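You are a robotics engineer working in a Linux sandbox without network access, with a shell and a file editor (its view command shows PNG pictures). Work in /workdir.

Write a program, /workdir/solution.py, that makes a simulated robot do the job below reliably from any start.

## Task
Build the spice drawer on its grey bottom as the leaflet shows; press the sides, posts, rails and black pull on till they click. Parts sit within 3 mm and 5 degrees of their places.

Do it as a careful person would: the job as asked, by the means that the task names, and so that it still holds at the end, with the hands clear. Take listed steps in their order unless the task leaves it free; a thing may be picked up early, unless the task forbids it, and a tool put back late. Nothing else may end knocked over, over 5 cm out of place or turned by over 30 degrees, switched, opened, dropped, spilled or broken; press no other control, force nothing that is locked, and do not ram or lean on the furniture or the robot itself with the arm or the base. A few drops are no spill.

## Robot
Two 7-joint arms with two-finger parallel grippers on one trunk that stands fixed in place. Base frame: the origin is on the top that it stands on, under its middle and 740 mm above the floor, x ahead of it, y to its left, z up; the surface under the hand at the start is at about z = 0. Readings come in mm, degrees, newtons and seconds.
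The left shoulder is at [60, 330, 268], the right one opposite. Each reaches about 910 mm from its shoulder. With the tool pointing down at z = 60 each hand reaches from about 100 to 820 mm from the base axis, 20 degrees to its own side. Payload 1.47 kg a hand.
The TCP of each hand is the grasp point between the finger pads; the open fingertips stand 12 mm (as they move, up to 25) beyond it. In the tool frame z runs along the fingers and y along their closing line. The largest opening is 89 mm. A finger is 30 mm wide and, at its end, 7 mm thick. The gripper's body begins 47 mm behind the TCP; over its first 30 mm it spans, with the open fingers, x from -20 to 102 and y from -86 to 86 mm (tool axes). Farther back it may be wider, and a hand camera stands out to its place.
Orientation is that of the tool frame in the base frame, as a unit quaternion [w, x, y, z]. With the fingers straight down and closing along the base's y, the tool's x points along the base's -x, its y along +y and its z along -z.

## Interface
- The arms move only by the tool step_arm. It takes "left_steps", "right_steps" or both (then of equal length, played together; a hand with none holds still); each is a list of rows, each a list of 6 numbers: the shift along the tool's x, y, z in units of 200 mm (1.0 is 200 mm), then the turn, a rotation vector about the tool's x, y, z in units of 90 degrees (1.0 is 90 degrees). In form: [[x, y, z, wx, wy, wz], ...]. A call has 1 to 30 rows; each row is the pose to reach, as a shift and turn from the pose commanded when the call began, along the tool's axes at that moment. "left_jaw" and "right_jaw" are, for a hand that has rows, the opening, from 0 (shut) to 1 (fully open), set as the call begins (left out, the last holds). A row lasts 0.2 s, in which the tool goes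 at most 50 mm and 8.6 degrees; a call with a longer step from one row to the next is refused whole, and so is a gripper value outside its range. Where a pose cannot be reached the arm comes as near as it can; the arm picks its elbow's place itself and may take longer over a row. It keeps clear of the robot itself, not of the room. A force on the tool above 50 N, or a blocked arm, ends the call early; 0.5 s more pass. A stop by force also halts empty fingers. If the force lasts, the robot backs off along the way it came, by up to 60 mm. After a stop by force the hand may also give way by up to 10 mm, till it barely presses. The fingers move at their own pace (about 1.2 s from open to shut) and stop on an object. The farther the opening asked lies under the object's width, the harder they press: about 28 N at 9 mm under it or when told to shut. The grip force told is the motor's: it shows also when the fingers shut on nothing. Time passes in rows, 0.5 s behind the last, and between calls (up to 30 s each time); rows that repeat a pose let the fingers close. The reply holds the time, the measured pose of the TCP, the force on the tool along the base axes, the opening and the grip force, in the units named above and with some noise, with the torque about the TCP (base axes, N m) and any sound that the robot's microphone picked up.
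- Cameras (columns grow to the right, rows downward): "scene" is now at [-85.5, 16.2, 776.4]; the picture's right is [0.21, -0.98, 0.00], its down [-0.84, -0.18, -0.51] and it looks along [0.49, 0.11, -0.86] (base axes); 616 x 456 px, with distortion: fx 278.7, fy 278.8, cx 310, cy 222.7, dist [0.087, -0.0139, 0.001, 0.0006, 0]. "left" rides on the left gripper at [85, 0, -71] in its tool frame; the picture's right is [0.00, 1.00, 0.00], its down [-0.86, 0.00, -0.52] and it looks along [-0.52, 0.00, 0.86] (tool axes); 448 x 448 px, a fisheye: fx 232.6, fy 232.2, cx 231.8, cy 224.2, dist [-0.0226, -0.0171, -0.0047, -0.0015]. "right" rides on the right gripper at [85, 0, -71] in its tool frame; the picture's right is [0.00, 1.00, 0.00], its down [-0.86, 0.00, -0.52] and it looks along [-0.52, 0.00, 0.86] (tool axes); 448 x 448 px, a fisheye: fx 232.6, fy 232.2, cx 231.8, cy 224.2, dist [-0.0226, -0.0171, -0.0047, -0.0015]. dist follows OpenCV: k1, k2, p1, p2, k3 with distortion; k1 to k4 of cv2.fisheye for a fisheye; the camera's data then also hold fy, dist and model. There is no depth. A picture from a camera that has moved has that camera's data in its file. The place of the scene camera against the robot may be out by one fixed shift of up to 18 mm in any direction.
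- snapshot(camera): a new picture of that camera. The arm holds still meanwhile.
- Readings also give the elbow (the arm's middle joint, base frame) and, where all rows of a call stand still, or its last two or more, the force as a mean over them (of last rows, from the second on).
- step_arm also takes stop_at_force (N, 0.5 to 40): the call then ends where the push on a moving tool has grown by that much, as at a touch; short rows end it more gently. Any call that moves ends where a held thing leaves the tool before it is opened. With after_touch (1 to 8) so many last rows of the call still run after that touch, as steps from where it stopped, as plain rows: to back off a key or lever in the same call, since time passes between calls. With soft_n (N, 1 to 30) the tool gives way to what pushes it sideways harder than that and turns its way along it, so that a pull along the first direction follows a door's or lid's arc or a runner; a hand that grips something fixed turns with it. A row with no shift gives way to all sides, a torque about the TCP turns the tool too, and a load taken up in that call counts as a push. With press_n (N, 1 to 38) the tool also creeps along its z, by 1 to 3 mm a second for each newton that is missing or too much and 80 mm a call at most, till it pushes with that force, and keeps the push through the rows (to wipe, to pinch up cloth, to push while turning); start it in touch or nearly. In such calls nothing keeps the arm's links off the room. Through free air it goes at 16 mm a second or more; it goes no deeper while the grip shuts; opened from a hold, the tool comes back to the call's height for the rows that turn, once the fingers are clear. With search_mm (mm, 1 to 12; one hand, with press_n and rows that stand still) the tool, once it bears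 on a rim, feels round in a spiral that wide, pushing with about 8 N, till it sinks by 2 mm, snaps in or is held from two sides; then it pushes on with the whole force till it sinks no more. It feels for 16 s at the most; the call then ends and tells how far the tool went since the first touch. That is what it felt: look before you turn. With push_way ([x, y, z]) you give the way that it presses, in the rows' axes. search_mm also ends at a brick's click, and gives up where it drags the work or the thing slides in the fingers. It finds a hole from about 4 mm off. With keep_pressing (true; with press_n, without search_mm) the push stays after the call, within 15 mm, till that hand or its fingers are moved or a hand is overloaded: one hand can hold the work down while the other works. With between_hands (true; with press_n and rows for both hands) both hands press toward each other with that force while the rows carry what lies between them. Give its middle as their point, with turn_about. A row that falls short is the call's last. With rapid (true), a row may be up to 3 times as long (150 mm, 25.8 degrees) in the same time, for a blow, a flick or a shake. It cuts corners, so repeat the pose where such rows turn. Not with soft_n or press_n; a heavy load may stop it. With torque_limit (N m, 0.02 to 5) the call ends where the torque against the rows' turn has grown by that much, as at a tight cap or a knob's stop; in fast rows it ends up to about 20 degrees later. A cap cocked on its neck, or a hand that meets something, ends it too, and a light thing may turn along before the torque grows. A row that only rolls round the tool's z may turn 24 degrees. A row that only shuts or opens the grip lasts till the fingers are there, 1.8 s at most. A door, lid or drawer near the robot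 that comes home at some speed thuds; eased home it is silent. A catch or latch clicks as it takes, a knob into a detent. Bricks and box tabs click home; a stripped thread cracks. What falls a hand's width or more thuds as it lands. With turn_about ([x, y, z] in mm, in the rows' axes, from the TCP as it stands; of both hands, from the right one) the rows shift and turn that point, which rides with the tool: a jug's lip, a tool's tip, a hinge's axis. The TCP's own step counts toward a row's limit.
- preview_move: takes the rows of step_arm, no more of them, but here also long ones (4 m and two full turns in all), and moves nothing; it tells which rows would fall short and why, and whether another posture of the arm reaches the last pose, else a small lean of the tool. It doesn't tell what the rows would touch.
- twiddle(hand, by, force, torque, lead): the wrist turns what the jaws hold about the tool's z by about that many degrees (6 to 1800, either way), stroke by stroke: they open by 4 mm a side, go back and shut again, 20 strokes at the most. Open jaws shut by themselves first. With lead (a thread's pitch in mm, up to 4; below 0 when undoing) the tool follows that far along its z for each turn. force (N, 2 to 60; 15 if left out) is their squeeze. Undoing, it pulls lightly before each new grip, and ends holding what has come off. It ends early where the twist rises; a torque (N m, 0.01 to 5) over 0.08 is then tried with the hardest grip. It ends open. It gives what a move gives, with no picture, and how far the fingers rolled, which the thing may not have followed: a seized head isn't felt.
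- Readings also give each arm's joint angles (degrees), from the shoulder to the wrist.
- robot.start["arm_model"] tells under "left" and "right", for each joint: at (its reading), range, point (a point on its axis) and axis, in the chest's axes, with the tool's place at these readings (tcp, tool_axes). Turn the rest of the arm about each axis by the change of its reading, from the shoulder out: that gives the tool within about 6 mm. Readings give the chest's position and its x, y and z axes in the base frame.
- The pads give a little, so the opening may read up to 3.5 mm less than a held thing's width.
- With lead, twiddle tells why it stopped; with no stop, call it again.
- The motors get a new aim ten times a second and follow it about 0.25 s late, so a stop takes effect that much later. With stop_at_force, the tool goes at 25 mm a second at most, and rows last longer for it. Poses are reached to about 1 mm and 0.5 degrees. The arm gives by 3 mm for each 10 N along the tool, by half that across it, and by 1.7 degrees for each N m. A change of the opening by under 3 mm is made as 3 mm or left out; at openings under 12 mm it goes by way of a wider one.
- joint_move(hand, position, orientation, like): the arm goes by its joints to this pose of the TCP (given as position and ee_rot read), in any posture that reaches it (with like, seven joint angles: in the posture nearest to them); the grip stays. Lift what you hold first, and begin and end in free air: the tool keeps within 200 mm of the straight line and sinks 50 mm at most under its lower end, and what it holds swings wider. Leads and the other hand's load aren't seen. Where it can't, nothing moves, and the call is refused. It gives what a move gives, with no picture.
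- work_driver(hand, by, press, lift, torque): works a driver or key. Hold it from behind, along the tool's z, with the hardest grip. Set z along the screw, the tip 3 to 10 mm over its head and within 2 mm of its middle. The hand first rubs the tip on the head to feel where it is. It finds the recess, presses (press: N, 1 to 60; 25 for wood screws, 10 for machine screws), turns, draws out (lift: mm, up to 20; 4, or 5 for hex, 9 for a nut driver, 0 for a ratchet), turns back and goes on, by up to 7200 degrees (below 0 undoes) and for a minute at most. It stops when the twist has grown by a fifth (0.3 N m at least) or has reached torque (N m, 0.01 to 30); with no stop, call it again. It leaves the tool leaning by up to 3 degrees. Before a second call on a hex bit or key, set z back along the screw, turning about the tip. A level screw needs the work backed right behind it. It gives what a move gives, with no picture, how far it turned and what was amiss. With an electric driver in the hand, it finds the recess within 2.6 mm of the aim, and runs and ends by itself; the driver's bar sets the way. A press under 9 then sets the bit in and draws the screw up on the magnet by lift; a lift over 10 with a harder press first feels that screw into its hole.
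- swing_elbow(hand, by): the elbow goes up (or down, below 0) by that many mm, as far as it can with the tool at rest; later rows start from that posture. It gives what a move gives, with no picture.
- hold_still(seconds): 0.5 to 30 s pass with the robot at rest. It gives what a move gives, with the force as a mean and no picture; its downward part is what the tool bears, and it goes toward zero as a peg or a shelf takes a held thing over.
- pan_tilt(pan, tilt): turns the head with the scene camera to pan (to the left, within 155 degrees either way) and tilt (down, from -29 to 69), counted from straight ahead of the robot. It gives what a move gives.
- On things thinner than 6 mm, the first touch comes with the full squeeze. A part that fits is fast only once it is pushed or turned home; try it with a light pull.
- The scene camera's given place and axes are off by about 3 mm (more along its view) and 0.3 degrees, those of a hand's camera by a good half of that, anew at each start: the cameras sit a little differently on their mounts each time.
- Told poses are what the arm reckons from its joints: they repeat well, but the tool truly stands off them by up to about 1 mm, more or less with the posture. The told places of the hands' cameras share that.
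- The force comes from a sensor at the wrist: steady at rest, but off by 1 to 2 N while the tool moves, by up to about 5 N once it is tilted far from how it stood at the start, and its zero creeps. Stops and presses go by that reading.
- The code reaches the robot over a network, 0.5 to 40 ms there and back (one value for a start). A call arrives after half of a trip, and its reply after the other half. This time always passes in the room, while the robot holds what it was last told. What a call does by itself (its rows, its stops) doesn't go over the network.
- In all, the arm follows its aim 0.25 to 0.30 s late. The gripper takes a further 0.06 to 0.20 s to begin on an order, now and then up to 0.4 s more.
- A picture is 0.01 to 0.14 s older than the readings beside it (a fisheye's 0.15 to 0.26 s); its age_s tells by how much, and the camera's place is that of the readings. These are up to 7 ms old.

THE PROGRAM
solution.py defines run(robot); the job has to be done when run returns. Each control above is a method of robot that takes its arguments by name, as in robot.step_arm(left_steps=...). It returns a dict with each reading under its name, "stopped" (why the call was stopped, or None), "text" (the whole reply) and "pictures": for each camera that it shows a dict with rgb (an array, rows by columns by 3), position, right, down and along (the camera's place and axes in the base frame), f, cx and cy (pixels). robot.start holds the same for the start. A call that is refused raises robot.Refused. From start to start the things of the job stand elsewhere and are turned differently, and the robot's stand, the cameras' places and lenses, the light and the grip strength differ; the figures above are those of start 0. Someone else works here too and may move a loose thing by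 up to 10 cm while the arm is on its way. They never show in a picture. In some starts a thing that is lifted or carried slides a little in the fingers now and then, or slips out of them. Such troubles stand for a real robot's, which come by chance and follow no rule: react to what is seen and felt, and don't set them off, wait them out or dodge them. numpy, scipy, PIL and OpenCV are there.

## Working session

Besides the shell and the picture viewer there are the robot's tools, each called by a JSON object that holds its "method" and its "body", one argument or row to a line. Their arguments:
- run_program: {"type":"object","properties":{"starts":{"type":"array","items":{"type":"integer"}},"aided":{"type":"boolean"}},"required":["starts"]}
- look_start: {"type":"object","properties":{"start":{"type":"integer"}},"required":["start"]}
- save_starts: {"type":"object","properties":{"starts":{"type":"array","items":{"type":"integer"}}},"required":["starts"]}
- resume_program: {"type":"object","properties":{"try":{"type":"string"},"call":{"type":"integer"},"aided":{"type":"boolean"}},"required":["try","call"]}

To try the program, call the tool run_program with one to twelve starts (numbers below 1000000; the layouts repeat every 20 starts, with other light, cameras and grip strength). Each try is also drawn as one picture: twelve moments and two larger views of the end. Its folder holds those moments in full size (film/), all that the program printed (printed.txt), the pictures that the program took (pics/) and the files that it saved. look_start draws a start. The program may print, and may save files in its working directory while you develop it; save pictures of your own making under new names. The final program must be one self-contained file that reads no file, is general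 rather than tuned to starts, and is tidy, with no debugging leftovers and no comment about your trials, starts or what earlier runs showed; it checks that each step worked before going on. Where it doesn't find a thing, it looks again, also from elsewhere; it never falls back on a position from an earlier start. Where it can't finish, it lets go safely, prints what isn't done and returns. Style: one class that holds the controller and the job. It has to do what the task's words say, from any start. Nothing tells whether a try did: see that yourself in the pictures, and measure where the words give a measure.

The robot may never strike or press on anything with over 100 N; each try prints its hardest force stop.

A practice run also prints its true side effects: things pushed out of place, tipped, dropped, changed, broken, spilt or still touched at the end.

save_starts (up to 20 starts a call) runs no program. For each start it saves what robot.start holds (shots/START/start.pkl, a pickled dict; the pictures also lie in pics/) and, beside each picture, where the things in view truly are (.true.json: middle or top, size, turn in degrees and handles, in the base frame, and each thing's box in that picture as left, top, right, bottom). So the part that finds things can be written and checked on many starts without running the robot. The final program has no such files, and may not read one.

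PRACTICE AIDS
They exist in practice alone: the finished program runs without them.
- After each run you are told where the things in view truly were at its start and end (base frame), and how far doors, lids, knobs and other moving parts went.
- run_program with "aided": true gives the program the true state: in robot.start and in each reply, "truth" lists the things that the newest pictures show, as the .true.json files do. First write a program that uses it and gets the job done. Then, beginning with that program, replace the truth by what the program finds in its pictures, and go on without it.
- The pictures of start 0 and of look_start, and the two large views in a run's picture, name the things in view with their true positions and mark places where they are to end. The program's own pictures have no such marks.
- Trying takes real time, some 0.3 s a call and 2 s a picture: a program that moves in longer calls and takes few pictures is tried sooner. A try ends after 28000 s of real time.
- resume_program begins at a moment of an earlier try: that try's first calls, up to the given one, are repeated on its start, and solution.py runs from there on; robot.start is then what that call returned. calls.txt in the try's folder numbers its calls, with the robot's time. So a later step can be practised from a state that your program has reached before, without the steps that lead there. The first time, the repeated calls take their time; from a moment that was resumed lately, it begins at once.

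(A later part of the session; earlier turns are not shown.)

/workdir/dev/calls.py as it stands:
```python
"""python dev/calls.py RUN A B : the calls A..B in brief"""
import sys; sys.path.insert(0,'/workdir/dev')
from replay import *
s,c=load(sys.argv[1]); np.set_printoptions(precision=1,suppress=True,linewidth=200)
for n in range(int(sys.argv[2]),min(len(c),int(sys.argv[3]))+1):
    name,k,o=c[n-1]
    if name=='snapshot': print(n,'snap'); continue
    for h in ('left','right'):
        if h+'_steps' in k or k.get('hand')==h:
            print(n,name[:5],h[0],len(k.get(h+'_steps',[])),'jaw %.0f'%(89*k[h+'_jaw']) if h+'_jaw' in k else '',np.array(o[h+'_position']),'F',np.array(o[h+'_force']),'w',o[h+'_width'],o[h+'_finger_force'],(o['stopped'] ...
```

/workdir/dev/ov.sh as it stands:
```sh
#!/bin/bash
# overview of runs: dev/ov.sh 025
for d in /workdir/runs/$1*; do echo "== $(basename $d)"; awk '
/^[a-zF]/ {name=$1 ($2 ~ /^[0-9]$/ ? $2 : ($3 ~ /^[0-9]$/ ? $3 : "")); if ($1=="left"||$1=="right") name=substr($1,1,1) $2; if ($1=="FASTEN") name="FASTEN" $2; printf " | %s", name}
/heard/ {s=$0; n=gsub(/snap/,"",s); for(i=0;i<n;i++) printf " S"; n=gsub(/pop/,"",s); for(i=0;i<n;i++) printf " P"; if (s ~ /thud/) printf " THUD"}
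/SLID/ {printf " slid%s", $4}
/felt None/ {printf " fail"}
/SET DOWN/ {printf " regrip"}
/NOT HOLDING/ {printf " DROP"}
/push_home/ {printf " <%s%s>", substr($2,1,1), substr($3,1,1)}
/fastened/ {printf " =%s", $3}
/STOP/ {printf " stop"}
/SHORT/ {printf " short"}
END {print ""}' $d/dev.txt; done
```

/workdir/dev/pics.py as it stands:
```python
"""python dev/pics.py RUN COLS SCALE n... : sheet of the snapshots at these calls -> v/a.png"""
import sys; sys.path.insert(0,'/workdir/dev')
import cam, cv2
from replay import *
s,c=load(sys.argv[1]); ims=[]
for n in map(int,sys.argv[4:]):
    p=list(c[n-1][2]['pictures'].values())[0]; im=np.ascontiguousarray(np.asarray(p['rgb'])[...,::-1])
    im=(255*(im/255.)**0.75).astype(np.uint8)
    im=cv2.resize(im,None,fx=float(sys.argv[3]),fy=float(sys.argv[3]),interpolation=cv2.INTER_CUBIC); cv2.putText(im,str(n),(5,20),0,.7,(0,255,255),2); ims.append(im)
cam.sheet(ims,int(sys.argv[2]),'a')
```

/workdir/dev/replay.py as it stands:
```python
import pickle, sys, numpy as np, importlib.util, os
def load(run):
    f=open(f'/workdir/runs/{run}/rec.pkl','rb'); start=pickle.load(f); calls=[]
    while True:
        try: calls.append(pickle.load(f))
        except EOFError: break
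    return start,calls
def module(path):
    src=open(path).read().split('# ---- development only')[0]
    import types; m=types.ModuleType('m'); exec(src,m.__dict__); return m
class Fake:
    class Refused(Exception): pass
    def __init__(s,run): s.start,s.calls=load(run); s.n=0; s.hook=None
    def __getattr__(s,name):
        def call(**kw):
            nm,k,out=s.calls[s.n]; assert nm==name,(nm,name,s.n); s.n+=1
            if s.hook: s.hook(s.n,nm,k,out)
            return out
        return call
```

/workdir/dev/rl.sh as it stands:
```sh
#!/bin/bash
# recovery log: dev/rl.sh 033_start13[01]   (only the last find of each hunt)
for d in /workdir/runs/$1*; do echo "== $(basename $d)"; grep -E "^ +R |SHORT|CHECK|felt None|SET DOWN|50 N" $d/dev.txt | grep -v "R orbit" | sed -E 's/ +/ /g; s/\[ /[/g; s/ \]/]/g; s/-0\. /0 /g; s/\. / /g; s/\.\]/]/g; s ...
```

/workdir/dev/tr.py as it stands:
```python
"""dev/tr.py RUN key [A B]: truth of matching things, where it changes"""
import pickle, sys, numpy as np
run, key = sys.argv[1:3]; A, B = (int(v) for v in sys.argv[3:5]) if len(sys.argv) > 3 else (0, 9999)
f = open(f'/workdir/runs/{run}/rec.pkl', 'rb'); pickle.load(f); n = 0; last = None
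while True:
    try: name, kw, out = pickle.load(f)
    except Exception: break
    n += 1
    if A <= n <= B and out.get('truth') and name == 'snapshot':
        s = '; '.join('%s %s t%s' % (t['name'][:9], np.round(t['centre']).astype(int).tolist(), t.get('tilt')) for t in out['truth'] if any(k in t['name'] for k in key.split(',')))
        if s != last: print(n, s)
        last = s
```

{"method": "run_program", "body": {
  "starts": [66,67,68,69,70,71,72,73,74,75,76,77],
  "aided": true
}}

```text
start 66: the program ran to its end; ended at 767 s after 712 calls; force stops 0; side effects: none; picture: runs/039_start66/film.png
truly, at the start (base frame, mm): drawer back middle [355.0, -232.0, 43.0], turned 0.0 degrees; oak drawer front middle [355.0, 549.0, 71.0], turned 180.0 degrees; oak divider middle [355.0, 352.0, 38.0], turned 0.0 degrees; oak divider middle [355.0, 392.0, 38.0], turned 0.0 degrees; oak divider middle [355.0, 432.0, 38.0], turned 0.0 degrees; walnut divider middle [355.0, -112.0, 38.0], turned 0.0 degrees; walnut divider middle [355.0, -152.0, 38.0], turned 0.0 degrees; walnut divider middle [355.0, -192.0, 38.0], turned 0.0 degrees; left drawer side middle [355.0, 310.0, 50.0], turned -90.0 degrees; right drawer side middle [355.0, -70.0, 50.0], turned -90.0 degrees; rail post middle [445.0, 485.0, 39.0], turned -90.0 degrees; rail post middle [490.0, 485.0, 39.0], turned -90.0 degrees; rail post middle [405.0, -285.0, 39.0], turned -90.0 degrees; rail post middle [460.0, -285.0, 39.0], turned -90.0 degrees; gallery rail middle [305.0, 483.0, 34.0], turned -90.0 degrees; gallery rail middle [305.0, -332.0, 34.0], turned -90.0 degrees
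truly, at the end (base frame, mm): drawer back middle [491.0, 120.0, 59.0], turned -90.0 degrees; oak drawer front middle [242.0, 121.0, 74.0], turned -90.0 degrees; oak divider middle [373.0, 62.0, 54.0], turned 0.0 degrees; oak divider middle [373.0, 120.0, 54.0], turned 0.0 degrees; oak divider middle [373.0, 179.0, 54.0], turned 0.0 degrees; walnut divider middle [429.0, 120.0, 54.0], turned -90.0 degrees; walnut divider middle [373.0, 120.0, 54.0], turned -90.0 degrees; walnut divider middle [316.0, 120.0, 54.0], turned -90.0 degrees; left drawer side middle [373.0, 244.0, 54.0], turned -90.0 degrees; right drawer side middle [373.0, -4.0, 54.0], turned -90.0 degrees; rail post middle [458.0, 244.0, 99.0], turned -90.0 degrees; rail post middle [288.0, -4.0, 99.0], turned -90.0 degrees; rail post middle [458.0, -4.0, 99.0], turned -90.0 degrees; gallery rail middle [373.0, 244.0, 118.0], turned -90.0 degrees; gallery rail middle [373.0, -4.0, 118.0], turned -90.0 degrees; edge pull middle [226.0, 121.0, 119.0], turned -90.0 degrees
The drawer is built.

start 67: the program ran to its end; ended at 1026 s after 957 calls; force stops 0; side effects: none; picture: runs/039_start67/film.png
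truly, at the start (base frame, mm): drawer back middle [355.0, -232.0, 43.0], turned 0.0 degrees; oak drawer front middle [355.0, 549.0, 71.0], turned 180.0 degrees; oak divider middle [355.0, 352.0, 38.0], turned 0.0 degrees; oak divider middle [355.0, 392.0, 38.0], turned 0.0 degrees; oak divider middle [355.0, 432.0, 38.0], turned 0.0 degrees; walnut divider middle [355.0, -112.0, 38.0], turned 0.0 degrees; walnut divider middle [355.0, -152.0, 38.0], turned 0.0 degrees; walnut divider middle [355.0, -192.0, 38.0], turned 0.0 degrees; left drawer side middle [355.0, 310.0, 50.0], turned -90.0 degrees; right drawer side middle [355.0, -70.0, 50.0], turned -90.0 degrees; rail post middle [445.0, 485.0, 39.0], turned -90.0 degrees; rail post middle [490.0, 485.0, 39.0], turned -90.0 degrees; rail post middle [405.0, -285.0, 39.0], turned -90.0 degrees; rail post middle [460.0, -285.0, 39.0], turned -90.0 degrees; gallery rail middle [305.0, 483.0, 34.0], turned -90.0 degrees; gallery rail middle [305.0, -332.0, 34.0], turned -90.0 degrees
truly, at the end (base frame, mm): drawer back middle [491.0, 120.0, 59.0], turned -90.0 degrees; oak drawer front middle [242.0, 121.0, 74.0], turned -90.0 degrees; oak divider middle [373.0, 62.0, 54.0], turned 0.0 degrees; oak divider middle [373.0, 120.0, 54.0], turned 0.0 degrees; oak divider middle [373.0, 179.0, 54.0], turned 0.0 degrees; walnut divider middle [429.0, 120.0, 54.0], turned -90.0 degrees; walnut divider middle [372.0, 121.0, 54.0], turned -90.0 degrees; walnut divider middle [316.0, 121.0, 54.0], turned -90.0 degrees; left drawer side middle [373.0, 244.0, 54.0], turned -90.0 degrees; right drawer side middle [373.0, -4.0, 54.0], turned -90.0 degrees; rail post middle [458.0, 244.0, 99.0], turned -90.0 degrees;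 rail post middle [288.0, -4.0, 99.0], turned -90.0 degrees; rail post middle [458.0, -4.0, 99.0], turned -88.0 degrees; gallery rail middle [373.0, 244.0, 118.0], turned -90.0 degrees; gallery rail middle [373.0, -4.0, 118.0], turned -90.0 degrees; edge pull middle [226.0, 121.0, 119.0], turned -90.0 degrees
The drawer is built.

start 68: the program ran to its end; ended at 1495 s after 1220 calls; force stops 0; side effects: none; picture: runs/039_start68/film.png
truly, at the start (base frame, mm): drawer back middle [305.0, -182.0, 43.0], turned 0.0 degrees; oak drawer front middle [305.0, 599.0, 71.0], turned 180.0 degrees; oak divider middle [305.0, 402.0, 38.0], turned 0.0 degrees; oak divider middle [305.0, 442.0, 38.0], turned 0.0 degrees; oak divider middle [305.0, 482.0, 38.0], turned 0.0 degrees; walnut divider middle [305.0, -62.0, 38.0], turned 0.0 degrees; walnut divider middle [305.0, -102.0, 38.0], turned 0.0 degrees; walnut divider middle [305.0, -142.0, 38.0], turned 0.0 degrees; left drawer side middle [305.0, 360.0, 50.0], turned -90.0 degrees; right drawer side middle [305.0, -20.0, 50.0], turned -90.0 degrees; rail post middle [395.0, 535.0, 39.0], turned -90.0 degrees; rail post middle [440.0, 535.0, 39.0], turned -90.0 degrees; rail post middle [355.0, -235.0, 39.0], turned -90.0 degrees; rail post middle [410.0, -235.0, 39.0], turned -90.0 degrees; gallery rail middle [255.0, 533.0, 34.0], turned -90.0 degrees; gallery rail middle [255.0, -282.0, 34.0], turned -90.0 degrees
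truly, at the end (base frame, mm): drawer back middle [441.0, 170.0, 59.0], turned -90.0 degrees; oak drawer front middle [192.0, 171.0, 74.0], turned -90.0 degrees; oak divider middle [323.0, 112.0, 54.0], turned 0.0 degrees; oak divider middle [323.0, 171.0, 54.0], turned 0.0 degrees; oak divider middle [323.0, 229.0, 54.0], turned 0.0 degrees; walnut divider middle [380.0, 170.0, 54.0], turned -90.0 degrees; walnut divider middle [323.0, 170.0, 54.0], turned -90.0 degrees; walnut divider middle [267.0, 171.0, 54.0], turned -90.0 degrees; left drawer side middle [324.0, 294.0, 54.0], turned -90.0 degrees; right drawer side middle [323.0, 46.0, 54.0], turned -90.0 degrees; rail post middle [409.0, 294.0, 99.0], turned -91.0 degrees; rail post middle [238.0, 46.0, 99.0], turned -15.0 degrees; rail post middle [408.0, 46.0, 99.0], turned -90.0 degrees; gallery rail middle [324.0, 294.0, 118.0], turned -90.0 degrees; gallery rail middle [323.0, 46.0, 118.0], turned -90.0 degrees; edge pull middle [176.0, 171.0, 119.0], turned -90.0 degrees
The drawer is built.

start 69: the program ran to its end; ended at 732 s after 660 calls; force stops 0; side effects: none; picture: runs/039_start69/film.png
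truly, at the start (base frame, mm): drawer back middle [305.0, -182.0, 43.0], turned 0.0 degrees; oak drawer front middle [305.0, 599.0, 71.0], turned 180.0 degrees; oak divider middle [305.0, 402.0, 38.0], turned 0.0 degrees; oak divider middle [305.0, 442.0, 38.0], turned 0.0 degrees; oak divider middle [305.0, 482.0, 38.0], turned 0.0 degrees; walnut divider middle [305.0, -62.0, 38.0], turned 0.0 degrees; walnut divider middle [305.0, -102.0, 38.0], turned 0.0 degrees; walnut divider middle [305.0, -142.0, 38.0], turned 0.0 degrees; left drawer side middle [305.0, 360.0, 50.0], turned -90.0 degrees; right drawer side middle [305.0, -20.0, 50.0], turned -90.0 degrees; rail post middle [395.0, 535.0, 39.0], turned -90.0 degrees; rail post middle [440.0, 535.0, 39.0], turned -90.0 degrees; rail post middle [355.0, -235.0, 39.0], turned -90.0 degrees; rail post middle [410.0, -235.0, 39.0], turned -90.0 degrees; gallery rail middle [255.0, 533.0, 34.0], turned -90.0 degrees; gallery rail middle [255.0, -282.0, 34.0], turned -90.0 degrees
truly, at the end (base frame, mm): drawer back middle [441.0, 170.0, 59.0], turned -90.0 degrees; oak drawer front middle [192.0, 170.0, 74.0], turned -90.0 degrees; oak divider middle [323.0, 112.0, 54.0], turned 0.0 degrees; oak divider middle [323.0, 170.0, 54.0], turned 0.0 degrees; oak divider middle [323.0, 229.0, 54.0], turned 0.0 degrees; walnut divider middle [379.0, 170.0, 54.0], turned -90.0 degrees; walnut divider middle [323.0, 170.0, 54.0], turned -90.0 degrees; walnut divider middle [267.0, 170.0, 54.0], turned -90.0 degrees; left drawer side middle [323.0, 294.0, 54.0], turned -90.0 degrees; right drawer side middle [323.0, 46.0, 54.0], turned -90.0 degrees; rail post middle [408.0, 294.0, 99.0], turned -90.0 degrees;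 rail post middle [238.0, 46.0, 99.0], turned -89.0 degrees; rail post middle [408.0, 46.0, 99.0], turned -90.0 degrees; gallery rail middle [323.0, 294.0, 118.0], turned -90.0 degrees; gallery rail middle [323.0, 46.0, 118.0], turned -90.0 degrees; edge pull middle [176.0, 170.0, 119.0], turned -90.0 degrees
The drawer is built.

start 70: the program ran to its end; ended at 678 s after 632 calls; force stops 0; side effects: none; picture: runs/039_start70/film.png
truly, at the start (base frame, mm): drawer back middle [355.0, -232.0, 43.0], turned 0.0 degrees; oak drawer front middle [355.0, 549.0, 71.0], turned 180.0 degrees; oak divider middle [355.0, 352.0, 38.0], turned 0.0 degrees; oak divider middle [355.0, 392.0, 38.0], turned 0.0 degrees; oak divider middle [355.0, 432.0, 38.0], turned 0.0 degrees; walnut divider middle [355.0, -112.0, 38.0], turned 0.0 degrees; walnut divider middle [355.0, -152.0, 38.0], turned 0.0 degrees; walnut divider middle [355.0, -192.0, 38.0], turned 0.0 degrees; left drawer side middle [355.0, 310.0, 50.0], turned -90.0 degrees; right drawer side middle [355.0, -70.0, 50.0], turned -90.0 degrees; rail post middle [445.0, 485.0, 39.0], turned -90.0 degrees; rail post middle [490.0, 485.0, 39.0], turned -90.0 degrees; rail post middle [405.0, -285.0, 39.0], turned -90.0 degrees; rail post middle [460.0, -285.0, 39.0], turned -90.0 degrees; gallery rail middle [305.0, 483.0, 34.0], turned -90.0 degrees; gallery rail middle [305.0, -332.0, 34.0], turned -90.0 degrees
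truly, at the end (base frame, mm): drawer back middle [491.0, 120.0, 59.0], turned -90.0 degrees; oak drawer front middle [242.0, 120.0, 74.0], turned -90.0 degrees; oak divider middle [373.0, 61.0, 54.0], turned 0.0 degrees; oak divider middle [373.0, 120.0, 54.0], turned 0.0 degrees; oak divider middle [373.0, 179.0, 54.0], turned 0.0 degrees; walnut divider middle [429.0, 120.0, 54.0], turned -90.0 degrees; walnut divider middle [372.0, 120.0, 54.0], turned -90.0 degrees; walnut divider middle [317.0, 120.0, 54.0], turned -90.0 degrees; left drawer side middle [373.0, 244.0, 54.0], turned -90.0 degrees; right drawer side middle [373.0, -4.0, 54.0], turned -90.0 degrees; rail post middle [458.0, 244.0, 99.0], turned -90.0 degrees; rail post middle [288.0, -4.0, 99.0], turned -90.0 degrees; rail post middle [458.0, -4.0, 99.0], turned -89.0 degrees; gallery rail middle [373.0, 244.0, 118.0], turned -90.0 degrees; gallery rail middle [373.0, -4.0, 118.0], turned -90.0 degrees; edge pull middle [226.0, 120.0, 119.0], turned -90.0 degrees
The drawer is built.

start 71: the program ran to its end; ended at 1267 s after 694 calls; force stops 0; side effects: none; picture: runs/039_start71/film.png
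truly, at the start (base frame, mm): drawer back middle [355.0, -282.0, 43.0], turned 0.0 degrees; oak drawer front middle [355.0, 499.0, 71.0], turned -180.0 degrees; oak divider middle [355.0, 302.0, 38.0], turned 0.0 degrees; oak divider middle [355.0, 342.0, 38.0], turned 0.0 degrees; oak divider middle [355.0, 382.0, 38.0], turned 0.0 degrees; walnut divider middle [355.0, -162.0, 38.0], turned 0.0 degrees; walnut divider middle [355.0, -202.0, 38.0], turned 0.0 degrees; walnut divider middle [355.0, -242.0, 38.0], turned 0.0 degrees; left drawer side middle [355.0, 260.0, 50.0], turned -90.0 degrees; right drawer side middle [355.0, -120.0, 50.0], turned -90.0 degrees; rail post middle [445.0, 435.0, 39.0], turned -90.0 degrees; rail post middle [490.0, 435.0, 39.0], turned -90.0 degrees; rail post middle [405.0, -335.0, 39.0], turned -90.0 degrees; rail post middle [460.0, -335.0, 39.0], turned -90.0 degrees; gallery rail middle [305.0, 433.0, 34.0], turned -90.0 degrees; gallery rail middle [305.0, -382.0, 34.0], turned -90.0 degrees
truly, at the end (base frame, mm): drawer back middle [491.0, 70.0, 59.0], turned -90.0 degrees; oak drawer front middle [242.0, 70.0, 74.0], turned -90.0 degrees; oak divider middle [372.0, 12.0, 54.0], turned 0.0 degrees; oak divider middle [372.0, 70.0, 54.0], turned 0.0 degrees; oak divider middle [372.0, 129.0, 54.0], turned 0.0 degrees; walnut divider middle [429.0, 70.0, 54.0], turned -90.0 degrees; walnut divider middle [372.0, 70.0, 54.0], turned -90.0 degrees; walnut divider middle [317.0, 331.0, 46.0], turned 0.0 degrees; left drawer side middle [373.0, 194.0, 54.0], turned -90.0 degrees; right drawer side middle [373.0, -54.0, 54.0], turned -90.0 degrees; rail post middle [445.0, 435.0, 39.0], turned -90.0 degrees; rail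 post middle [490.0, 435.0, 39.0], turned -90.0 degrees; rail post middle [405.0, -335.0, 39.0], turned -90.0 degrees; rail post middle [460.0, -335.0, 39.0], turned -90.0 degrees; gallery rail middle [305.0, 433.0, 34.0], turned -90.0 degrees; gallery rail middle [305.0, -382.0, 34.0], turned -90.0 degrees
The drawer is not finished: the walnut divider 3 cannot be picked up. Parts that are not in: walnut divider 3, post 1, post 2, post 3, post 4, left rail, right rail, pull.

start 72: the program ran to its end; ended at 643 s after 600 calls; force stops 0; side effects: none; picture: runs/039_start72/film.png
truly, at the start (base frame, mm): drawer back middle [305.0, -132.0, 43.0], turned 0.0 degrees; oak drawer front middle [305.0, 649.0, 71.0], turned 180.0 degrees; oak divider middle [305.0, 452.0, 38.0], turned 0.0 degrees; oak divider middle [305.0, 492.0, 38.0], turned 0.0 degrees; oak divider middle [305.0, 532.0, 38.0], turned 0.0 degrees; walnut divider middle [305.0, -12.0, 38.0], turned 0.0 degrees; walnut divider middle [305.0, -52.0, 38.0], turned 0.0 degrees; walnut divider middle [305.0, -92.0, 38.0], turned 0.0 degrees; left drawer side middle [305.0, 410.0, 50.0], turned -90.0 degrees; right drawer side middle [305.0, 30.0, 50.0], turned -90.0 degrees; rail post middle [395.0, 585.0, 39.0], turned -90.0 degrees; rail post middle [440.0, 585.0, 39.0], turned -90.0 degrees; rail post middle [355.0, -185.0, 39.0], turned -90.0 degrees; rail post middle [410.0, -185.0, 39.0], turned -90.0 degrees; gallery rail middle [255.0, 583.0, 34.0], turned -90.0 degrees; gallery rail middle [255.0, -232.0, 34.0], turned -90.0 degrees
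truly, at the end (base frame, mm): drawer back middle [441.0, 220.0, 59.0], turned -90.0 degrees; oak drawer front middle [192.0, 220.0, 74.0], turned -90.0 degrees; oak divider middle [323.0, 161.0, 54.0], turned 0.0 degrees; oak divider middle [323.0, 220.0, 54.0], turned 0.0 degrees; oak divider middle [323.0, 278.0, 54.0], turned 0.0 degrees; walnut divider middle [379.0, 220.0, 54.0], turned -90.0 degrees; walnut divider middle [323.0, 220.0, 54.0], turned -90.0 degrees; walnut divider middle [267.0, 219.0, 54.0], turned -90.0 degrees; left drawer side middle [323.0, 344.0, 54.0], turned -90.0 degrees; right drawer side middle [323.0, 96.0, 54.0], turned -90.0 degrees; rail post middle [408.0, 344.0, 99.0], turned -90.0 degrees; rail post middle [238.0, 96.0, 99.0], turned -90.0 degrees; rail post middle [408.0, 96.0, 99.0], turned -90.0 degrees; gallery rail middle [323.0, 344.0, 118.0], turned -90.0 degrees; gallery rail middle [323.0, 96.0, 118.0], turned -90.0 degrees; edge pull middle [176.0, 220.0, 119.0], turned -90.0 degrees
The drawer is built.

start 73: the program ran to its end; ended at 704 s after 647 calls; force stops 0; side effects: none; picture: runs/039_start73/film.png
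truly, at the start (base frame, mm): drawer back middle [305.0, -332.0, 43.0], turned 0.0 degrees; oak drawer front middle [305.0, 449.0, 71.0], turned 180.0 degrees; oak divider middle [305.0, 252.0, 38.0], turned 0.0 degrees; oak divider middle [305.0, 292.0, 38.0], turned 0.0 degrees; oak divider middle [305.0, 332.0, 38.0], turned 0.0 degrees; walnut divider middle [305.0, -212.0, 38.0], turned 0.0 degrees; walnut divider middle [305.0, -252.0, 38.0], turned 0.0 degrees; walnut divider middle [305.0, -292.0, 38.0], turned 0.0 degrees; left drawer side middle [305.0, 210.0, 50.0], turned -90.0 degrees; right drawer side middle [305.0, -170.0, 50.0], turned -90.0 degrees; rail post middle [395.0, 385.0, 39.0], turned -90.0 degrees; rail post middle [440.0, 385.0, 39.0], turned -90.0 degrees; rail post middle [355.0, -385.0, 39.0], turned -90.0 degrees; rail post middle [410.0, -385.0, 39.0], turned -90.0 degrees; gallery rail middle [255.0, 383.0, 34.0], turned -90.0 degrees; gallery rail middle [255.0, -432.0, 34.0], turned -90.0 degrees
truly, at the end (base frame, mm): drawer back middle [441.0, 20.0, 59.0], turned -90.0 degrees; oak drawer front middle [192.0, 20.0, 74.0], turned -90.0 degrees; oak divider middle [323.0, -38.0, 54.0], turned 0.0 degrees; oak divider middle [323.0, 20.0, 54.0], turned 0.0 degrees; oak divider middle [323.0, 79.0, 54.0], turned 0.0 degrees; walnut divider middle [379.0, 20.0, 54.0], turned -90.0 degrees; walnut divider middle [322.0, 20.0, 54.0], turned -90.0 degrees; walnut divider middle [266.0, 20.0, 54.0], turned -90.0 degrees; left drawer side middle [323.0, 144.0, 54.0], turned -90.0 degrees; right drawer side middle [323.0, -104.0, 54.0], turned -90.0 degrees; rail post middle [238.0, 144.0, 99.0], turned -90.0 degrees; rail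 post middle [408.0, 144.0, 99.0], turned -90.0 degrees; rail post middle [238.0, -104.0, 99.0], turned -90.0 degrees; rail post middle [408.0, -104.0, 99.0], turned -90.0 degrees; gallery rail middle [323.0, 144.0, 118.0], turned -90.0 degrees; gallery rail middle [323.0, -104.0, 118.0], turned -90.0 degrees
The drawer is built.

start 74: the program ran to its end; ended at 1288 s after 876 calls; force stops 0; side effects: none; picture: runs/039_start74/film.png
truly, at the start (base frame, mm): drawer back middle [305.0, -182.0, 43.0], turned 0.0 degrees; oak drawer front middle [305.0, 599.0, 71.0], turned 180.0 degrees; oak divider middle [305.0, 402.0, 38.0], turned 0.0 degrees; oak divider middle [305.0, 442.0, 38.0], turned 0.0 degrees; oak divider middle [305.0, 482.0, 38.0], turned 0.0 degrees; walnut divider middle [305.0, -62.0, 38.0], turned 0.0 degrees; walnut divider middle [305.0, -102.0, 38.0], turned 0.0 degrees; walnut divider middle [305.0, -142.0, 38.0], turned 0.0 degrees; left drawer side middle [305.0, 360.0, 50.0], turned -90.0 degrees; right drawer side middle [305.0, -20.0, 50.0], turned -90.0 degrees; rail post middle [395.0, 535.0, 39.0], turned -90.0 degrees; rail post middle [440.0, 535.0, 39.0], turned -90.0 degrees; rail post middle [355.0, -235.0, 39.0], turned -90.0 degrees; rail post middle [410.0, -235.0, 39.0], turned -90.0 degrees; gallery rail middle [255.0, 533.0, 34.0], turned -90.0 degrees; gallery rail middle [255.0, -282.0, 34.0], turned -90.0 degrees
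truly, at the end (base frame, mm): drawer back middle [441.0, 170.0, 59.0], turned -90.0 degrees; oak drawer front middle [192.0, 170.0, 74.0], turned -90.0 degrees; oak divider middle [323.0, 112.0, 54.0], turned 0.0 degrees; oak divider middle [323.0, 170.0, 54.0], turned 0.0 degrees; oak divider middle [323.0, 229.0, 54.0], turned 0.0 degrees; walnut divider middle [379.0, 170.0, 54.0], turned -90.0 degrees; walnut divider middle [322.0, 170.0, 54.0], turned -90.0 degrees; walnut divider middle [267.0, 170.0, 54.0], turned -90.0 degrees; left drawer side middle [323.0, 294.0, 54.0], turned -90.0 degrees; right drawer side middle [323.0, 46.0, 54.0], turned -90.0 degrees; rail post middle [408.0, 294.0, 99.0], turned -90.0 degrees; rail post middle [238.0, 46.0, 99.0], turned -89.0 degrees; rail post middle [408.0, 46.0, 99.0], turned -89.0 degrees; gallery rail middle [323.0, 294.0, 118.0], turned -90.0 degrees; gallery rail middle [323.0, 46.0, 118.0], turned -90.0 degrees; edge pull middle [176.0, 170.0, 119.0], turned -90.0 degrees
The drawer is built.

start 75: the program ran to its end; ended at 741 s after 680 calls; force stops 0; side effects: none; picture: runs/039_start75/film.png
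truly, at the start (base frame, mm): drawer back middle [305.0, -182.0, 43.0], turned 0.0 degrees; oak drawer front middle [305.0, 599.0, 71.0], turned 180.0 degrees; oak divider middle [305.0, 402.0, 38.0], turned 0.0 degrees; oak divider middle [305.0, 442.0, 38.0], turned 0.0 degrees; oak divider middle [305.0, 482.0, 38.0], turned 0.0 degrees; walnut divider middle [305.0, -62.0, 38.0], turned 0.0 degrees; walnut divider middle [305.0, -102.0, 38.0], turned 0.0 degrees; walnut divider middle [305.0, -142.0, 38.0], turned 0.0 degrees; left drawer side middle [305.0, 360.0, 50.0], turned -90.0 degrees; right drawer side middle [305.0, -20.0, 50.0], turned -90.0 degrees; rail post middle [395.0, 535.0, 39.0], turned -90.0 degrees; rail post middle [440.0, 535.0, 39.0], turned -90.0 degrees; rail post middle [355.0, -235.0, 39.0], turned -90.0 degrees; rail post middle [410.0, -235.0, 39.0], turned -90.0 degrees; gallery rail middle [255.0, 533.0, 34.0], turned -90.0 degrees; gallery rail middle [255.0, -282.0, 34.0], turned -90.0 degrees
truly, at the end (base frame, mm): drawer back middle [441.0, 170.0, 59.0], turned -90.0 degrees; oak drawer front middle [192.0, 171.0, 74.0], turned -90.0 degrees; oak divider middle [323.0, 112.0, 54.0], turned 0.0 degrees; oak divider middle [323.0, 171.0, 54.0], turned 0.0 degrees; oak divider middle [323.0, 229.0, 54.0], turned 0.0 degrees; walnut divider middle [379.0, 171.0, 54.0], turned -90.0 degrees; walnut divider middle [323.0, 171.0, 54.0], turned -90.0 degrees; walnut divider middle [267.0, 171.0, 54.0], turned -90.0 degrees; left drawer side middle [323.0, 294.0, 54.0], turned -90.0 degrees; right drawer side middle [323.0, 46.0, 54.0], turned -90.0 degrees; rail post middle [408.0, 294.0, 99.0], turned -90.0 degrees;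 rail post middle [238.0, 46.0, 99.0], turned -90.0 degrees; rail post middle [408.0, 46.0, 99.0], turned -90.0 degrees; gallery rail middle [323.0, 294.0, 118.0], turned -90.0 degrees; gallery rail middle [323.0, 46.0, 118.0], turned -90.0 degrees; edge pull middle [176.0, 171.0, 119.0], turned -90.0 degrees
The drawer is built.

start 76: the program ran to its end; ended at 678 s after 650 calls; force stops 0; side effects: none; picture: runs/039_start76/film.png
truly, at the start (base frame, mm): drawer back middle [355.0, -232.0, 43.0], turned 0.0 degrees; oak drawer front middle [355.0, 549.0, 71.0], turned 180.0 degrees; oak divider middle [355.0, 352.0, 38.0], turned 0.0 degrees; oak divider middle [355.0, 392.0, 38.0], turned 0.0 degrees; oak divider middle [355.0, 432.0, 38.0], turned 0.0 degrees; walnut divider middle [355.0, -112.0, 38.0], turned 0.0 degrees; walnut divider middle [355.0, -152.0, 38.0], turned 0.0 degrees; walnut divider middle [355.0, -192.0, 38.0], turned 0.0 degrees; left drawer side middle [355.0, 310.0, 50.0], turned -90.0 degrees; right drawer side middle [355.0, -70.0, 50.0], turned -90.0 degrees; rail post middle [445.0, 485.0, 39.0], turned -90.0 degrees; rail post middle [490.0, 485.0, 39.0], turned -90.0 degrees; rail post middle [405.0, -285.0, 39.0], turned -90.0 degrees; rail post middle [460.0, -285.0, 39.0], turned -90.0 degrees; gallery rail middle [305.0, 483.0, 34.0], turned -90.0 degrees; gallery rail middle [305.0, -332.0, 34.0], turned -90.0 degrees
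truly, at the end (base frame, mm): drawer back middle [491.0, 120.0, 59.0], turned -90.0 degrees; oak drawer front middle [242.0, 121.0, 74.0], turned -90.0 degrees; oak divider middle [373.0, 62.0, 54.0], turned 0.0 degrees; oak divider middle [373.0, 120.0, 54.0], turned 0.0 degrees; oak divider middle [373.0, 179.0, 54.0], turned 0.0 degrees; walnut divider middle [429.0, 120.0, 54.0], turned -90.0 degrees; walnut divider middle [372.0, 120.0, 54.0], turned -90.0 degrees; walnut divider middle [316.0, 120.0, 54.0], turned -90.0 degrees; left drawer side middle [373.0, 244.0, 54.0], turned -90.0 degrees; right drawer side middle [373.0, -4.0, 54.0], turned -90.0 degrees; rail post middle [458.0, 244.0, 99.0], turned -89.0 degrees; rail post middle [288.0, -4.0, 99.0], turned -90.0 degrees; rail post middle [458.0, -4.0, 99.0], turned -89.0 degrees; gallery rail middle [373.0, 244.0, 118.0], turned -90.0 degrees; gallery rail middle [373.0, -4.0, 118.0], turned -90.0 degrees; edge pull middle [226.0, 121.0, 119.0], turned -90.0 degrees
The drawer is built.

start 77: the program ran to its end; ended at 777 s after 734 calls; force stops 0; side effects: none; picture: runs/039_start77/film.png
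truly, at the start (base frame, mm): drawer back middle [305.0, -282.0, 43.0], turned 0.0 degrees; oak drawer front middle [305.0, 499.0, 71.0], turned 180.0 degrees; oak divider middle [305.0, 302.0, 38.0], turned 0.0 degrees; oak divider middle [305.0, 342.0, 38.0], turned 0.0 degrees; oak divider middle [305.0, 382.0, 38.0], turned 0.0 degrees; walnut divider middle [305.0, -162.0, 38.0], turned 0.0 degrees; walnut divider middle [305.0, -202.0, 38.0], turned 0.0 degrees; walnut divider middle [305.0, -242.0, 38.0], turned 0.0 degrees; left drawer side middle [305.0, 260.0, 50.0], turned -90.0 degrees; right drawer side middle [305.0, -120.0, 50.0], turned -90.0 degrees; rail post middle [395.0, 435.0, 39.0], turned -90.0 degrees; rail post middle [440.0, 435.0, 39.0], turned -90.0 degrees; rail post middle [355.0, -335.0, 39.0], turned -90.0 degrees; rail post middle [410.0, -335.0, 39.0], turned -90.0 degrees; gallery rail middle [255.0, 433.0, 34.0], turned -90.0 degrees; gallery rail middle [255.0, -382.0, 34.0], turned -90.0 degrees
truly, at the end (base frame, mm): drawer back middle [442.0, 69.0, 59.0], turned -90.0 degrees; oak drawer front middle [192.0, 69.0, 74.0], turned -90.0 degrees; oak divider middle [323.0, 11.0, 54.0], turned 0.0 degrees; oak divider middle [323.0, 69.0, 54.0], turned 0.0 degrees; oak divider middle [323.0, 128.0, 54.0], turned 0.0 degrees; walnut divider middle [380.0, 69.0, 54.0], turned -90.0 degrees; walnut divider middle [324.0, 69.0, 54.0], turned -90.0 degrees; walnut divider middle [267.0, 69.0, 54.0], turned -91.0 degrees; left drawer side middle [323.0, 194.0, 54.0], turned -90.0 degrees; right drawer side middle [323.0, -54.0, 54.0], turned -90.0 degrees; rail post middle [238.0, 194.0, 99.0], turned -89.0 degrees; rail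 post middle [408.0, 194.0, 99.0], turned -90.0 degrees; rail post middle [238.0, -54.0, 99.0], turned -90.0 degrees; rail post middle [408.0, -54.0, 99.0], turned -89.0 degrees; gallery rail middle [323.0, 194.0, 118.0], turned -90.0 degrees; gallery rail middle [323.0, -54.0, 118.0], turned -90.0 degrees
The drawer is built.
```

```bash
cd /workdir; bash dev/ov.sh 039 | grep -A1 -E "start(67|68|71|74|77)" | grep -v '^--'; for s in 71 68 74 67; do bash dev/rl.sh 039_start$s; done
```

```text
== 039_start67
 | lside S | rside S | FASTEN2 =2 | back P S | front P S P S | oak1 | oak2 | oak3 | walnut1 | walnut2 | walnut3 | post1 S | post2 fail fail regrip stop | FASTEN3 =3 S | post3 S | post4 P S | FASTEN5 <ls> S P S =6 | lrail <lr> S | rrail S | pull P P S P S | FASTEN7 <ls> S <rs> <ls> <rs> <lr> <rr> <p(> S P <ls> S =9
== 039_start68
 | lside S | rside S | FASTEN2 =2 | back P S P S | front | oak1 | oak2 | oak3 | walnut1 | walnut2 P | walnut3 | post1 THUD stop DROP DROP DROP stop stop regrip stop | FASTEN1 <ls> S =2 P S S | post2 P S S | post3 P S | post4 S | FASTEN5 <ls> S =6 | lrail <lr> S | rrail <rr> S | pull P fail fail regrip slid4.8 stop | FASTEN7 <ls> S P S =8 P fail P fail regrip slid7.3 stop | FASTEN6 <ls> S <rs> S =8 P <p(> S | FASTEN8 <ls> S P S P S P S P S P S =9
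== 039_start71
 | lside S | rside S | FASTEN2 =2 | back P S P S | front P P S P | oak1 | oak2 slid6.6 | oak3 slid16.1 fail | walnut1 slid7.9 | walnut2 | walnut3 THUD stop DROP DROP DROP stop
== 039_start74
 | lside S P S | rside stop DROP DROP DROP THUD stop THUD stop short short short short short short short short regrip stop | FASTEN1 =1 S | FASTEN2 =2 | back stop DROP DROP DROP | FASTEN2 =2 | front P | oak1 | oak2 | oak3 | walnut1 | walnut2 slid14.9 | walnut3 P | post1 S | post2 S | post3 S | post4 S P S | FASTEN4 <ls> S <rs> S =6 | lrail <lr> S | rrail slid5.2 S | pull P <p(> S | FASTEN8 <ls> S =9
== 039_start77
 | lside <ls> S | rside S | FASTEN2 =2 | back P S P S P | front | oak1 P S | oak2 | oak3 | walnut1 | walnut2 | walnut3 | post1 S | post2 S | post3 P S | post4 S | FASTEN4 <ls> S <rs> S =6 | lrail S | rrail <rr> S | pull P P <p(> S | FASTEN7 <ls> S P S <rs> S P S =9
== 039_start71
 | felt None
 retrieve walnut divider 3 #399
 found [-27 -214 -1 -90 0 -19] 0.59 e[-0.1 0.2 0.1] tilt 90 (3) | grasp #420 c5.7 w 45 open 60 depth 6 lean 0 tilt 0 | snatch True 44.8 short -0.0 | hang True #432 6.1 | in hand [-0.7 4.6 -0.3 -10.9 -0.1 0] 0.55 | take_over False #447 88.9  | in hand [-7 -1.4 6.1 -4.6 6.4 11.7] 0.28 | take_over False #456 88.9  | lay_down #456
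 found [142 -94 7 -6 -2 -88] 0.49 e[86.5 -93.2 -16.1] tilt 0 (4) | grasp #492 c8.4 w 6 open 11 depth 13 lean 0 tilt 6 | snatch False 10.6 short -0.0
 found [142 -86 12 -6 -5 -88] 0.51 e[86.7 -85.4 -11] tilt 0 (3) | grasp #518 c9.9 w 6 open 10 depth 20 lean 0 tilt 7 | snatch False 9.9 short -0.1
 found [137 -84 22 -6 -1 -88] 0.52 e[81.8 -83.3 -1.2] tilt 0 (3) | drag #544 [16 -7 0] c2.7 tilt 7
 found [139 -81 36 -6 -16 -87] 0.51 e[82.9 -80.3 12.5] tilt 0 (3) | grasp #568 c7.1 w 6 open 27 depth 13 lean 2 tilt 17 | snatch False 27.0 short 1.3
 found [142 -89 7 -6 -3 -88] 0.50 e[86.3 -88.4 -15.6] tilt 0 (3) | drag #594 [9 6 -0] c2.5 tilt 2
 found [137 -88 14 -6 5 -89] 0.49 e[81.2 -87.1 -9.1] tilt 0 (3) | drag #618 [12 -1 -0] c3.7 tilt 4
 found [137 -92 15 -6 -6 -88] 0.50 e[81.3 -90.9 -8] tilt 0 (3) | drag #642 [17 5 -0] c3.2 tilt 10
 found [137 -88 15 -6 -5 -88] 0.49 e[81.1 -87.4 -8.2] tilt 0 (3) | drag #666 [16 -2 -0] c2.8 tilt 3
 found [137 -82 21 -6 -8 -88] 0.51 e[81.7 -81.3 -2.1] tilt 0 (3) | drag #690 [16 5 0] c2.9 tilt 7
== 039_start68
 retrieve post 1 #381
 found [-90 -251 -9 -159 0 -49] 0.54 e[0.7 0 1.5] tilt 90 (3) | grasp #402 c17.5 w 10 open 31 depth 8 lean 0 tilt 16 | snatch False 30.7 short 1.8
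 found [-83 -245 -11 -133 1 -48] 0.64 e[0.6 -1.2 0.4] tilt 90 (3) | grasp #428 c13.3 w 10 open 26 depth 9 lean 0 tilt 1 | snatch True 9.6 short -0.2 | hang True #440 9.6 | SET DOWN #442 | retrieved False 164 s | felt None | felt None | SET DOWN #817
 retrieve pull #837
 found [-86 -404 0 -1 0 -0] 0.55 None (3) | retrieved False 34 s | felt None | felt None | SET DOWN #1050
 retrieve pull #1069
 found [-84 -404 0 0 0 0] 0.59 None (5) | retrieved False 100 s
== 039_start74
 retrieve right side #60
 found [-20 -192 30 0 -3 -1] 0.55 e[-0.7 0.5 4.5] tilt 3 (3) | grasp #81 c0.6 w 14 open 36 depth 21 lean 0 tilt 3 | snatch True 14.0 short 0.3 | hang False #88 27.6
 found [-20 -192 31 0 -3 -1] 0.58 e[-0.9 0.4 4.7] tilt 3 (3) | grasp #109 c5.2 w 14 open 35 depth 20 lean 2 tilt 2 | snatch True 14.0 short -0.1 | hang True #121 14.0 | in hand [-17.7 11.3 -11.7 -3.3 0.2 -0.3] 0.26 | take_over False #130 88.4 
 SHORT ["left hand out of reach, approached as far as the arm can: row 12 (row 12: the arm would meet the robot's body; 
 SHORT ["left hand out of reach, approached as far as the arm can: row 2 (row 2: the arm would meet the robot's body; sh
 found [176 -186 -7 -95 8 89] 0.44 e[91.5 -176.3 -13.9] tilt 90 (1)
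 SHORT ["left hand out of reach, approached as far as the arm can: row 2 (row 2: the arm would meet the robot's body; sh
 found [92 -13 12 -91 -3 60] 0.51 e[8.2 -2.9 5] tilt 90 (1)
 SHORT ["left hand out of reach, approached as far as the arm can: row 2 (row 2: the arm would meet the robot's body; sh
 SHORT ["left hand out of reach, approached as far as the arm can: row 2 (row 2: the arm would meet the robot's body; sh
 found [87 -12 7 -90 0 -118] 0.54 e[3.8 -1.8 -0.3] tilt 90 (2) | grasp #169 c1.6 w 56 open 76 depth 13 lean 0 tilt 0
 SHORT ["left hand out of reach, approached as far as the arm can: row 2 (row 2: the arm would meet the robot's body; sh
 SHORT ["left hand out of reach, approached as far as the arm can: row 2 (row 2: the arm would meet the robot's body; sh | snatch True 55.9 short -0.1
 SHORT ["left hand out of reach, approached as far as the arm can: row 2 (row 2: the arm would meet the robot's body; sh | hang True #186 14.0 | in hand [0.2 1.4 -0.4 1.4 0.1 0.1] 0.48 | take_over True #203 14.0  | SET DOWN #205
 found [-18 -190 24 0 0 -0] 0.59 e[-0.9 0 5.2] tilt 0 (3) | retrieved False 452 s
 retrieve back #282
 found [-18 -352 14 0 0 -0] 0.53 e[-0.7 -0.1 2.4] tilt 0 (3) | retrieved False 37 s
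== 039_start67
 | felt None | felt None | SET DOWN #611
```

```bash
cd /workdir; python dev/calls.py 039_start71 426 470 | cut -c1-220; grep -n "snapshot" runs/039_start71/calls.txt | sed -n '55,75p' | cut -c1-80
```

```text
426 joint r 0  [379.9  -0.5 300.2] F [-0.2 -0.4 -0.1] w 44.8 27.3  
427 step_ l 1 jaw 46 [340.1 449.5 280.9] F [-0.1 -0.1  0.5] w 46.0 0.0  
428 joint l 0  [381.3  18.5 470. ] F [ 0.  -0.3  0.7] w 46.0 0.1  
429 step_ l 10  [380.   17.  420.2] F [-0.1 -0.2  0.6] w 46.0 0.0  
430 step_ l 1 jaw 0 [380.3  18.3 419.7] F [0.5 2.  0.5] w 6.1 27.9  
431 step_ r 1 jaw 89 [380.2  -0.4 300.1] F [-0.4  0.   0.8] w 88.5 0.1  
432 step_ r 3  [ 379.7 -110.   320. ] F [-0.4  0.   0.5] w 88.5 0.0  
433 step_ l 6  [379.5  -0.2 416.7] F [ 0.1 -0.3  0.4] w 6.1 27.5  
434 step_ l 7  [379.6  -0.  417. ] F [ 0.  -0.4  0.3] w 6.1 27.1  
435 snap
436 step_ l 6  [379.7  -0.1 416.2] F [ 0.  -0.2  0.2] w 6.1 27.0  
437 snap
438 step_ l 6  [379.6  -0.1 416.7] F [ 0.2 -0.3  0.6] w 6.1 27.4  
439 snap
440 step_ l 6  [380.   -0.  416.1] F [ 0.  -0.4  0.5] w 6.1 27.6  
441 snap
442 step_ l 7  [380.2   0.1 416.4] F [-0.2 -0.2  0.5] w 6.1 27.4  
443 step_ l 9  [377.5  14.8 448.1] F [ 0.1 -0.4 -0.1] w 6.1 27.2  
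444 step_ r 2 jaw 30 [379.8 -45.  300.2] F [-0.6 -0.1  0.6] w 29.6 0.0  
445 step_ r 9  [379.9   0.4 300.1] F [-0.2 -0.4  0.5] w 29.6 0.1  
446 step_ r 1 jaw 0 [379.4   0.3 299.9] F [-2.7 -0.2  1. ] w 8.7 28.3  
447 step_ r 3 jaw 89 [ 379.5 -109.9  319.6] F [-0.4 -0.2  0.7] w 88.9 0.1  
448 step_ l 7  [380.   -0.3 416.4] F [-0.2 -0.5  0. ] w 6.1 27.6  
449 step_ l 7  [380.   -0.2 416.9] F [ 0.1 -0.2  0. ] w 6.1 27.5  
450 snap
451 step_ l 6  [380.2   0.1 416.9] F [ 0.2 -0.4  0.3] w 6.1 27.3  
452 snap
453 step_ l 6  [379.9  -0.  416.3] F [-0.2 -0.3 -0.1] w 6.1 27.3  
454 snap
455 step_ l 6  [379.9  -0.  416.4] F [-0.1 -0.5  0.5] w 6.1 27.9  
456 snap
457 step_ l 1  [379.9   0.1 416.4] F [-0.1 -0.4  0.3] w 6.1 27.5  
458 joint l 0  [370.1 330.  321. ] F [ 0.1 -0.4  0.1] w 6.1 27.4  
459 step_ l 30  [370.4 330.  257.4] F [-0.6 -0.4  1.2] w 6.1 27.4 stopped in row 15 (left hand): the force on the tool changed 
460 step_ l 1 jaw 31 [370.4 330.  257.4] F [-0.1 -0.3  0.8] w 30.8 0.1  
461 step_ l 2  [369.7 329.5 321.5] F [ 0.1 -0.7  0.5] w 30.8 0.2  
462 step_ r 1  [ 379.7 -110.3  319.7] F [-0.1 -0.3  0.5] w 88.9 0.1  
463 step_ l 19  [339.8 449.2 279.4] F [ 0.1 -0.6  0.6] w 30.8 0.0  
463 step_ r 19 jaw 0 [ 380.  -110.9  199.9] F [0.3 0.4 0.5] w 0.0 22.7  
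464 step_ r 7  [ 380.1 -111.   199.9] F [-0.4  0.1  0.6] w 0.0 22.5  
465 snap
466 step_ r 6  [ 380.2 -111.   199.9] F [0.  0.  0.4] w 0.0 23.1  
467 snap
468 step_ r 6  [ 380.  -111.2  199.7] F [-0.2  0.1  0.8] w 0.0 23.1  
469 snap
470 step_ r 6  [ 380.  -111.1  200. ] F [-0.2  0.   0.2] w 0.0 22.6  
469:469 565.3 s snapshot
471:471 567.1 s snapshot
475:475 585.1 s snapshot
477:477 586.9 s snapshot
479:479 588.6 s snapshot
481:481 590.4 s snapshot
485:485 619.7 s snapshot
487:487 621.4 s snapshot
489:489 623.2 s snapshot
491:491 625.0 s snapshot
501:501 673.5 s snapshot
503:503 675.3 s snapshot
505:505 677.1 s snapshot
507:507 678.9 s snapshot
511:511 698.7 s snapshot
513:513 700.4 s snapshot
515:515 702.2 s snapshot
517:517 704.0 s snapshot
527:527 752.5 s snapshot
529:529 754.3 s snapshot
531:531 756.0 s snapshot
```

```bash
cd /workdir; python dev/pics.py 039_start71 4 0.8 435 437 439 441 450 452 454 456; python dev/tr.py 039_start71 walnut 430 470
```

```text
435 walnut di [429, 70, 54] t0; walnut di [372, 70, 54] t0; walnut di [380, -1, 298] t90
437 walnut di [429, 70, 54] t0; walnut di [372, 70, 54] t0; walnut di [379, 0, 298] t90
439 walnut di [429, 70, 54] t0; walnut di [372, 70, 54] t0; walnut di [380, 0, 298] t90
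441 walnut di [429, 70, 54] t0; walnut di [372, 70, 54] t0; walnut di [380, -1, 298] t90
450 walnut di [429, 70, 54] t0; walnut di [372, 70, 54] t0; walnut di [394, 40, 301] t67
452 walnut di [429, 70, 54] t0; walnut di [372, 70, 54] t0; walnut di [422, -11, 301] t67
454 walnut di [429, 70, 54] t0; walnut di [372, 70, 54] t0; walnut di [373, -42, 300] t67
456 walnut di [429, 70, 54] t0; walnut di [372, 70, 54] t0; walnut di [338, 4, 300] t67
465 walnut di [429, 70, 54] t0; walnut di [372, 70, 54] t0; walnut di [317, 331, 46] t4
```

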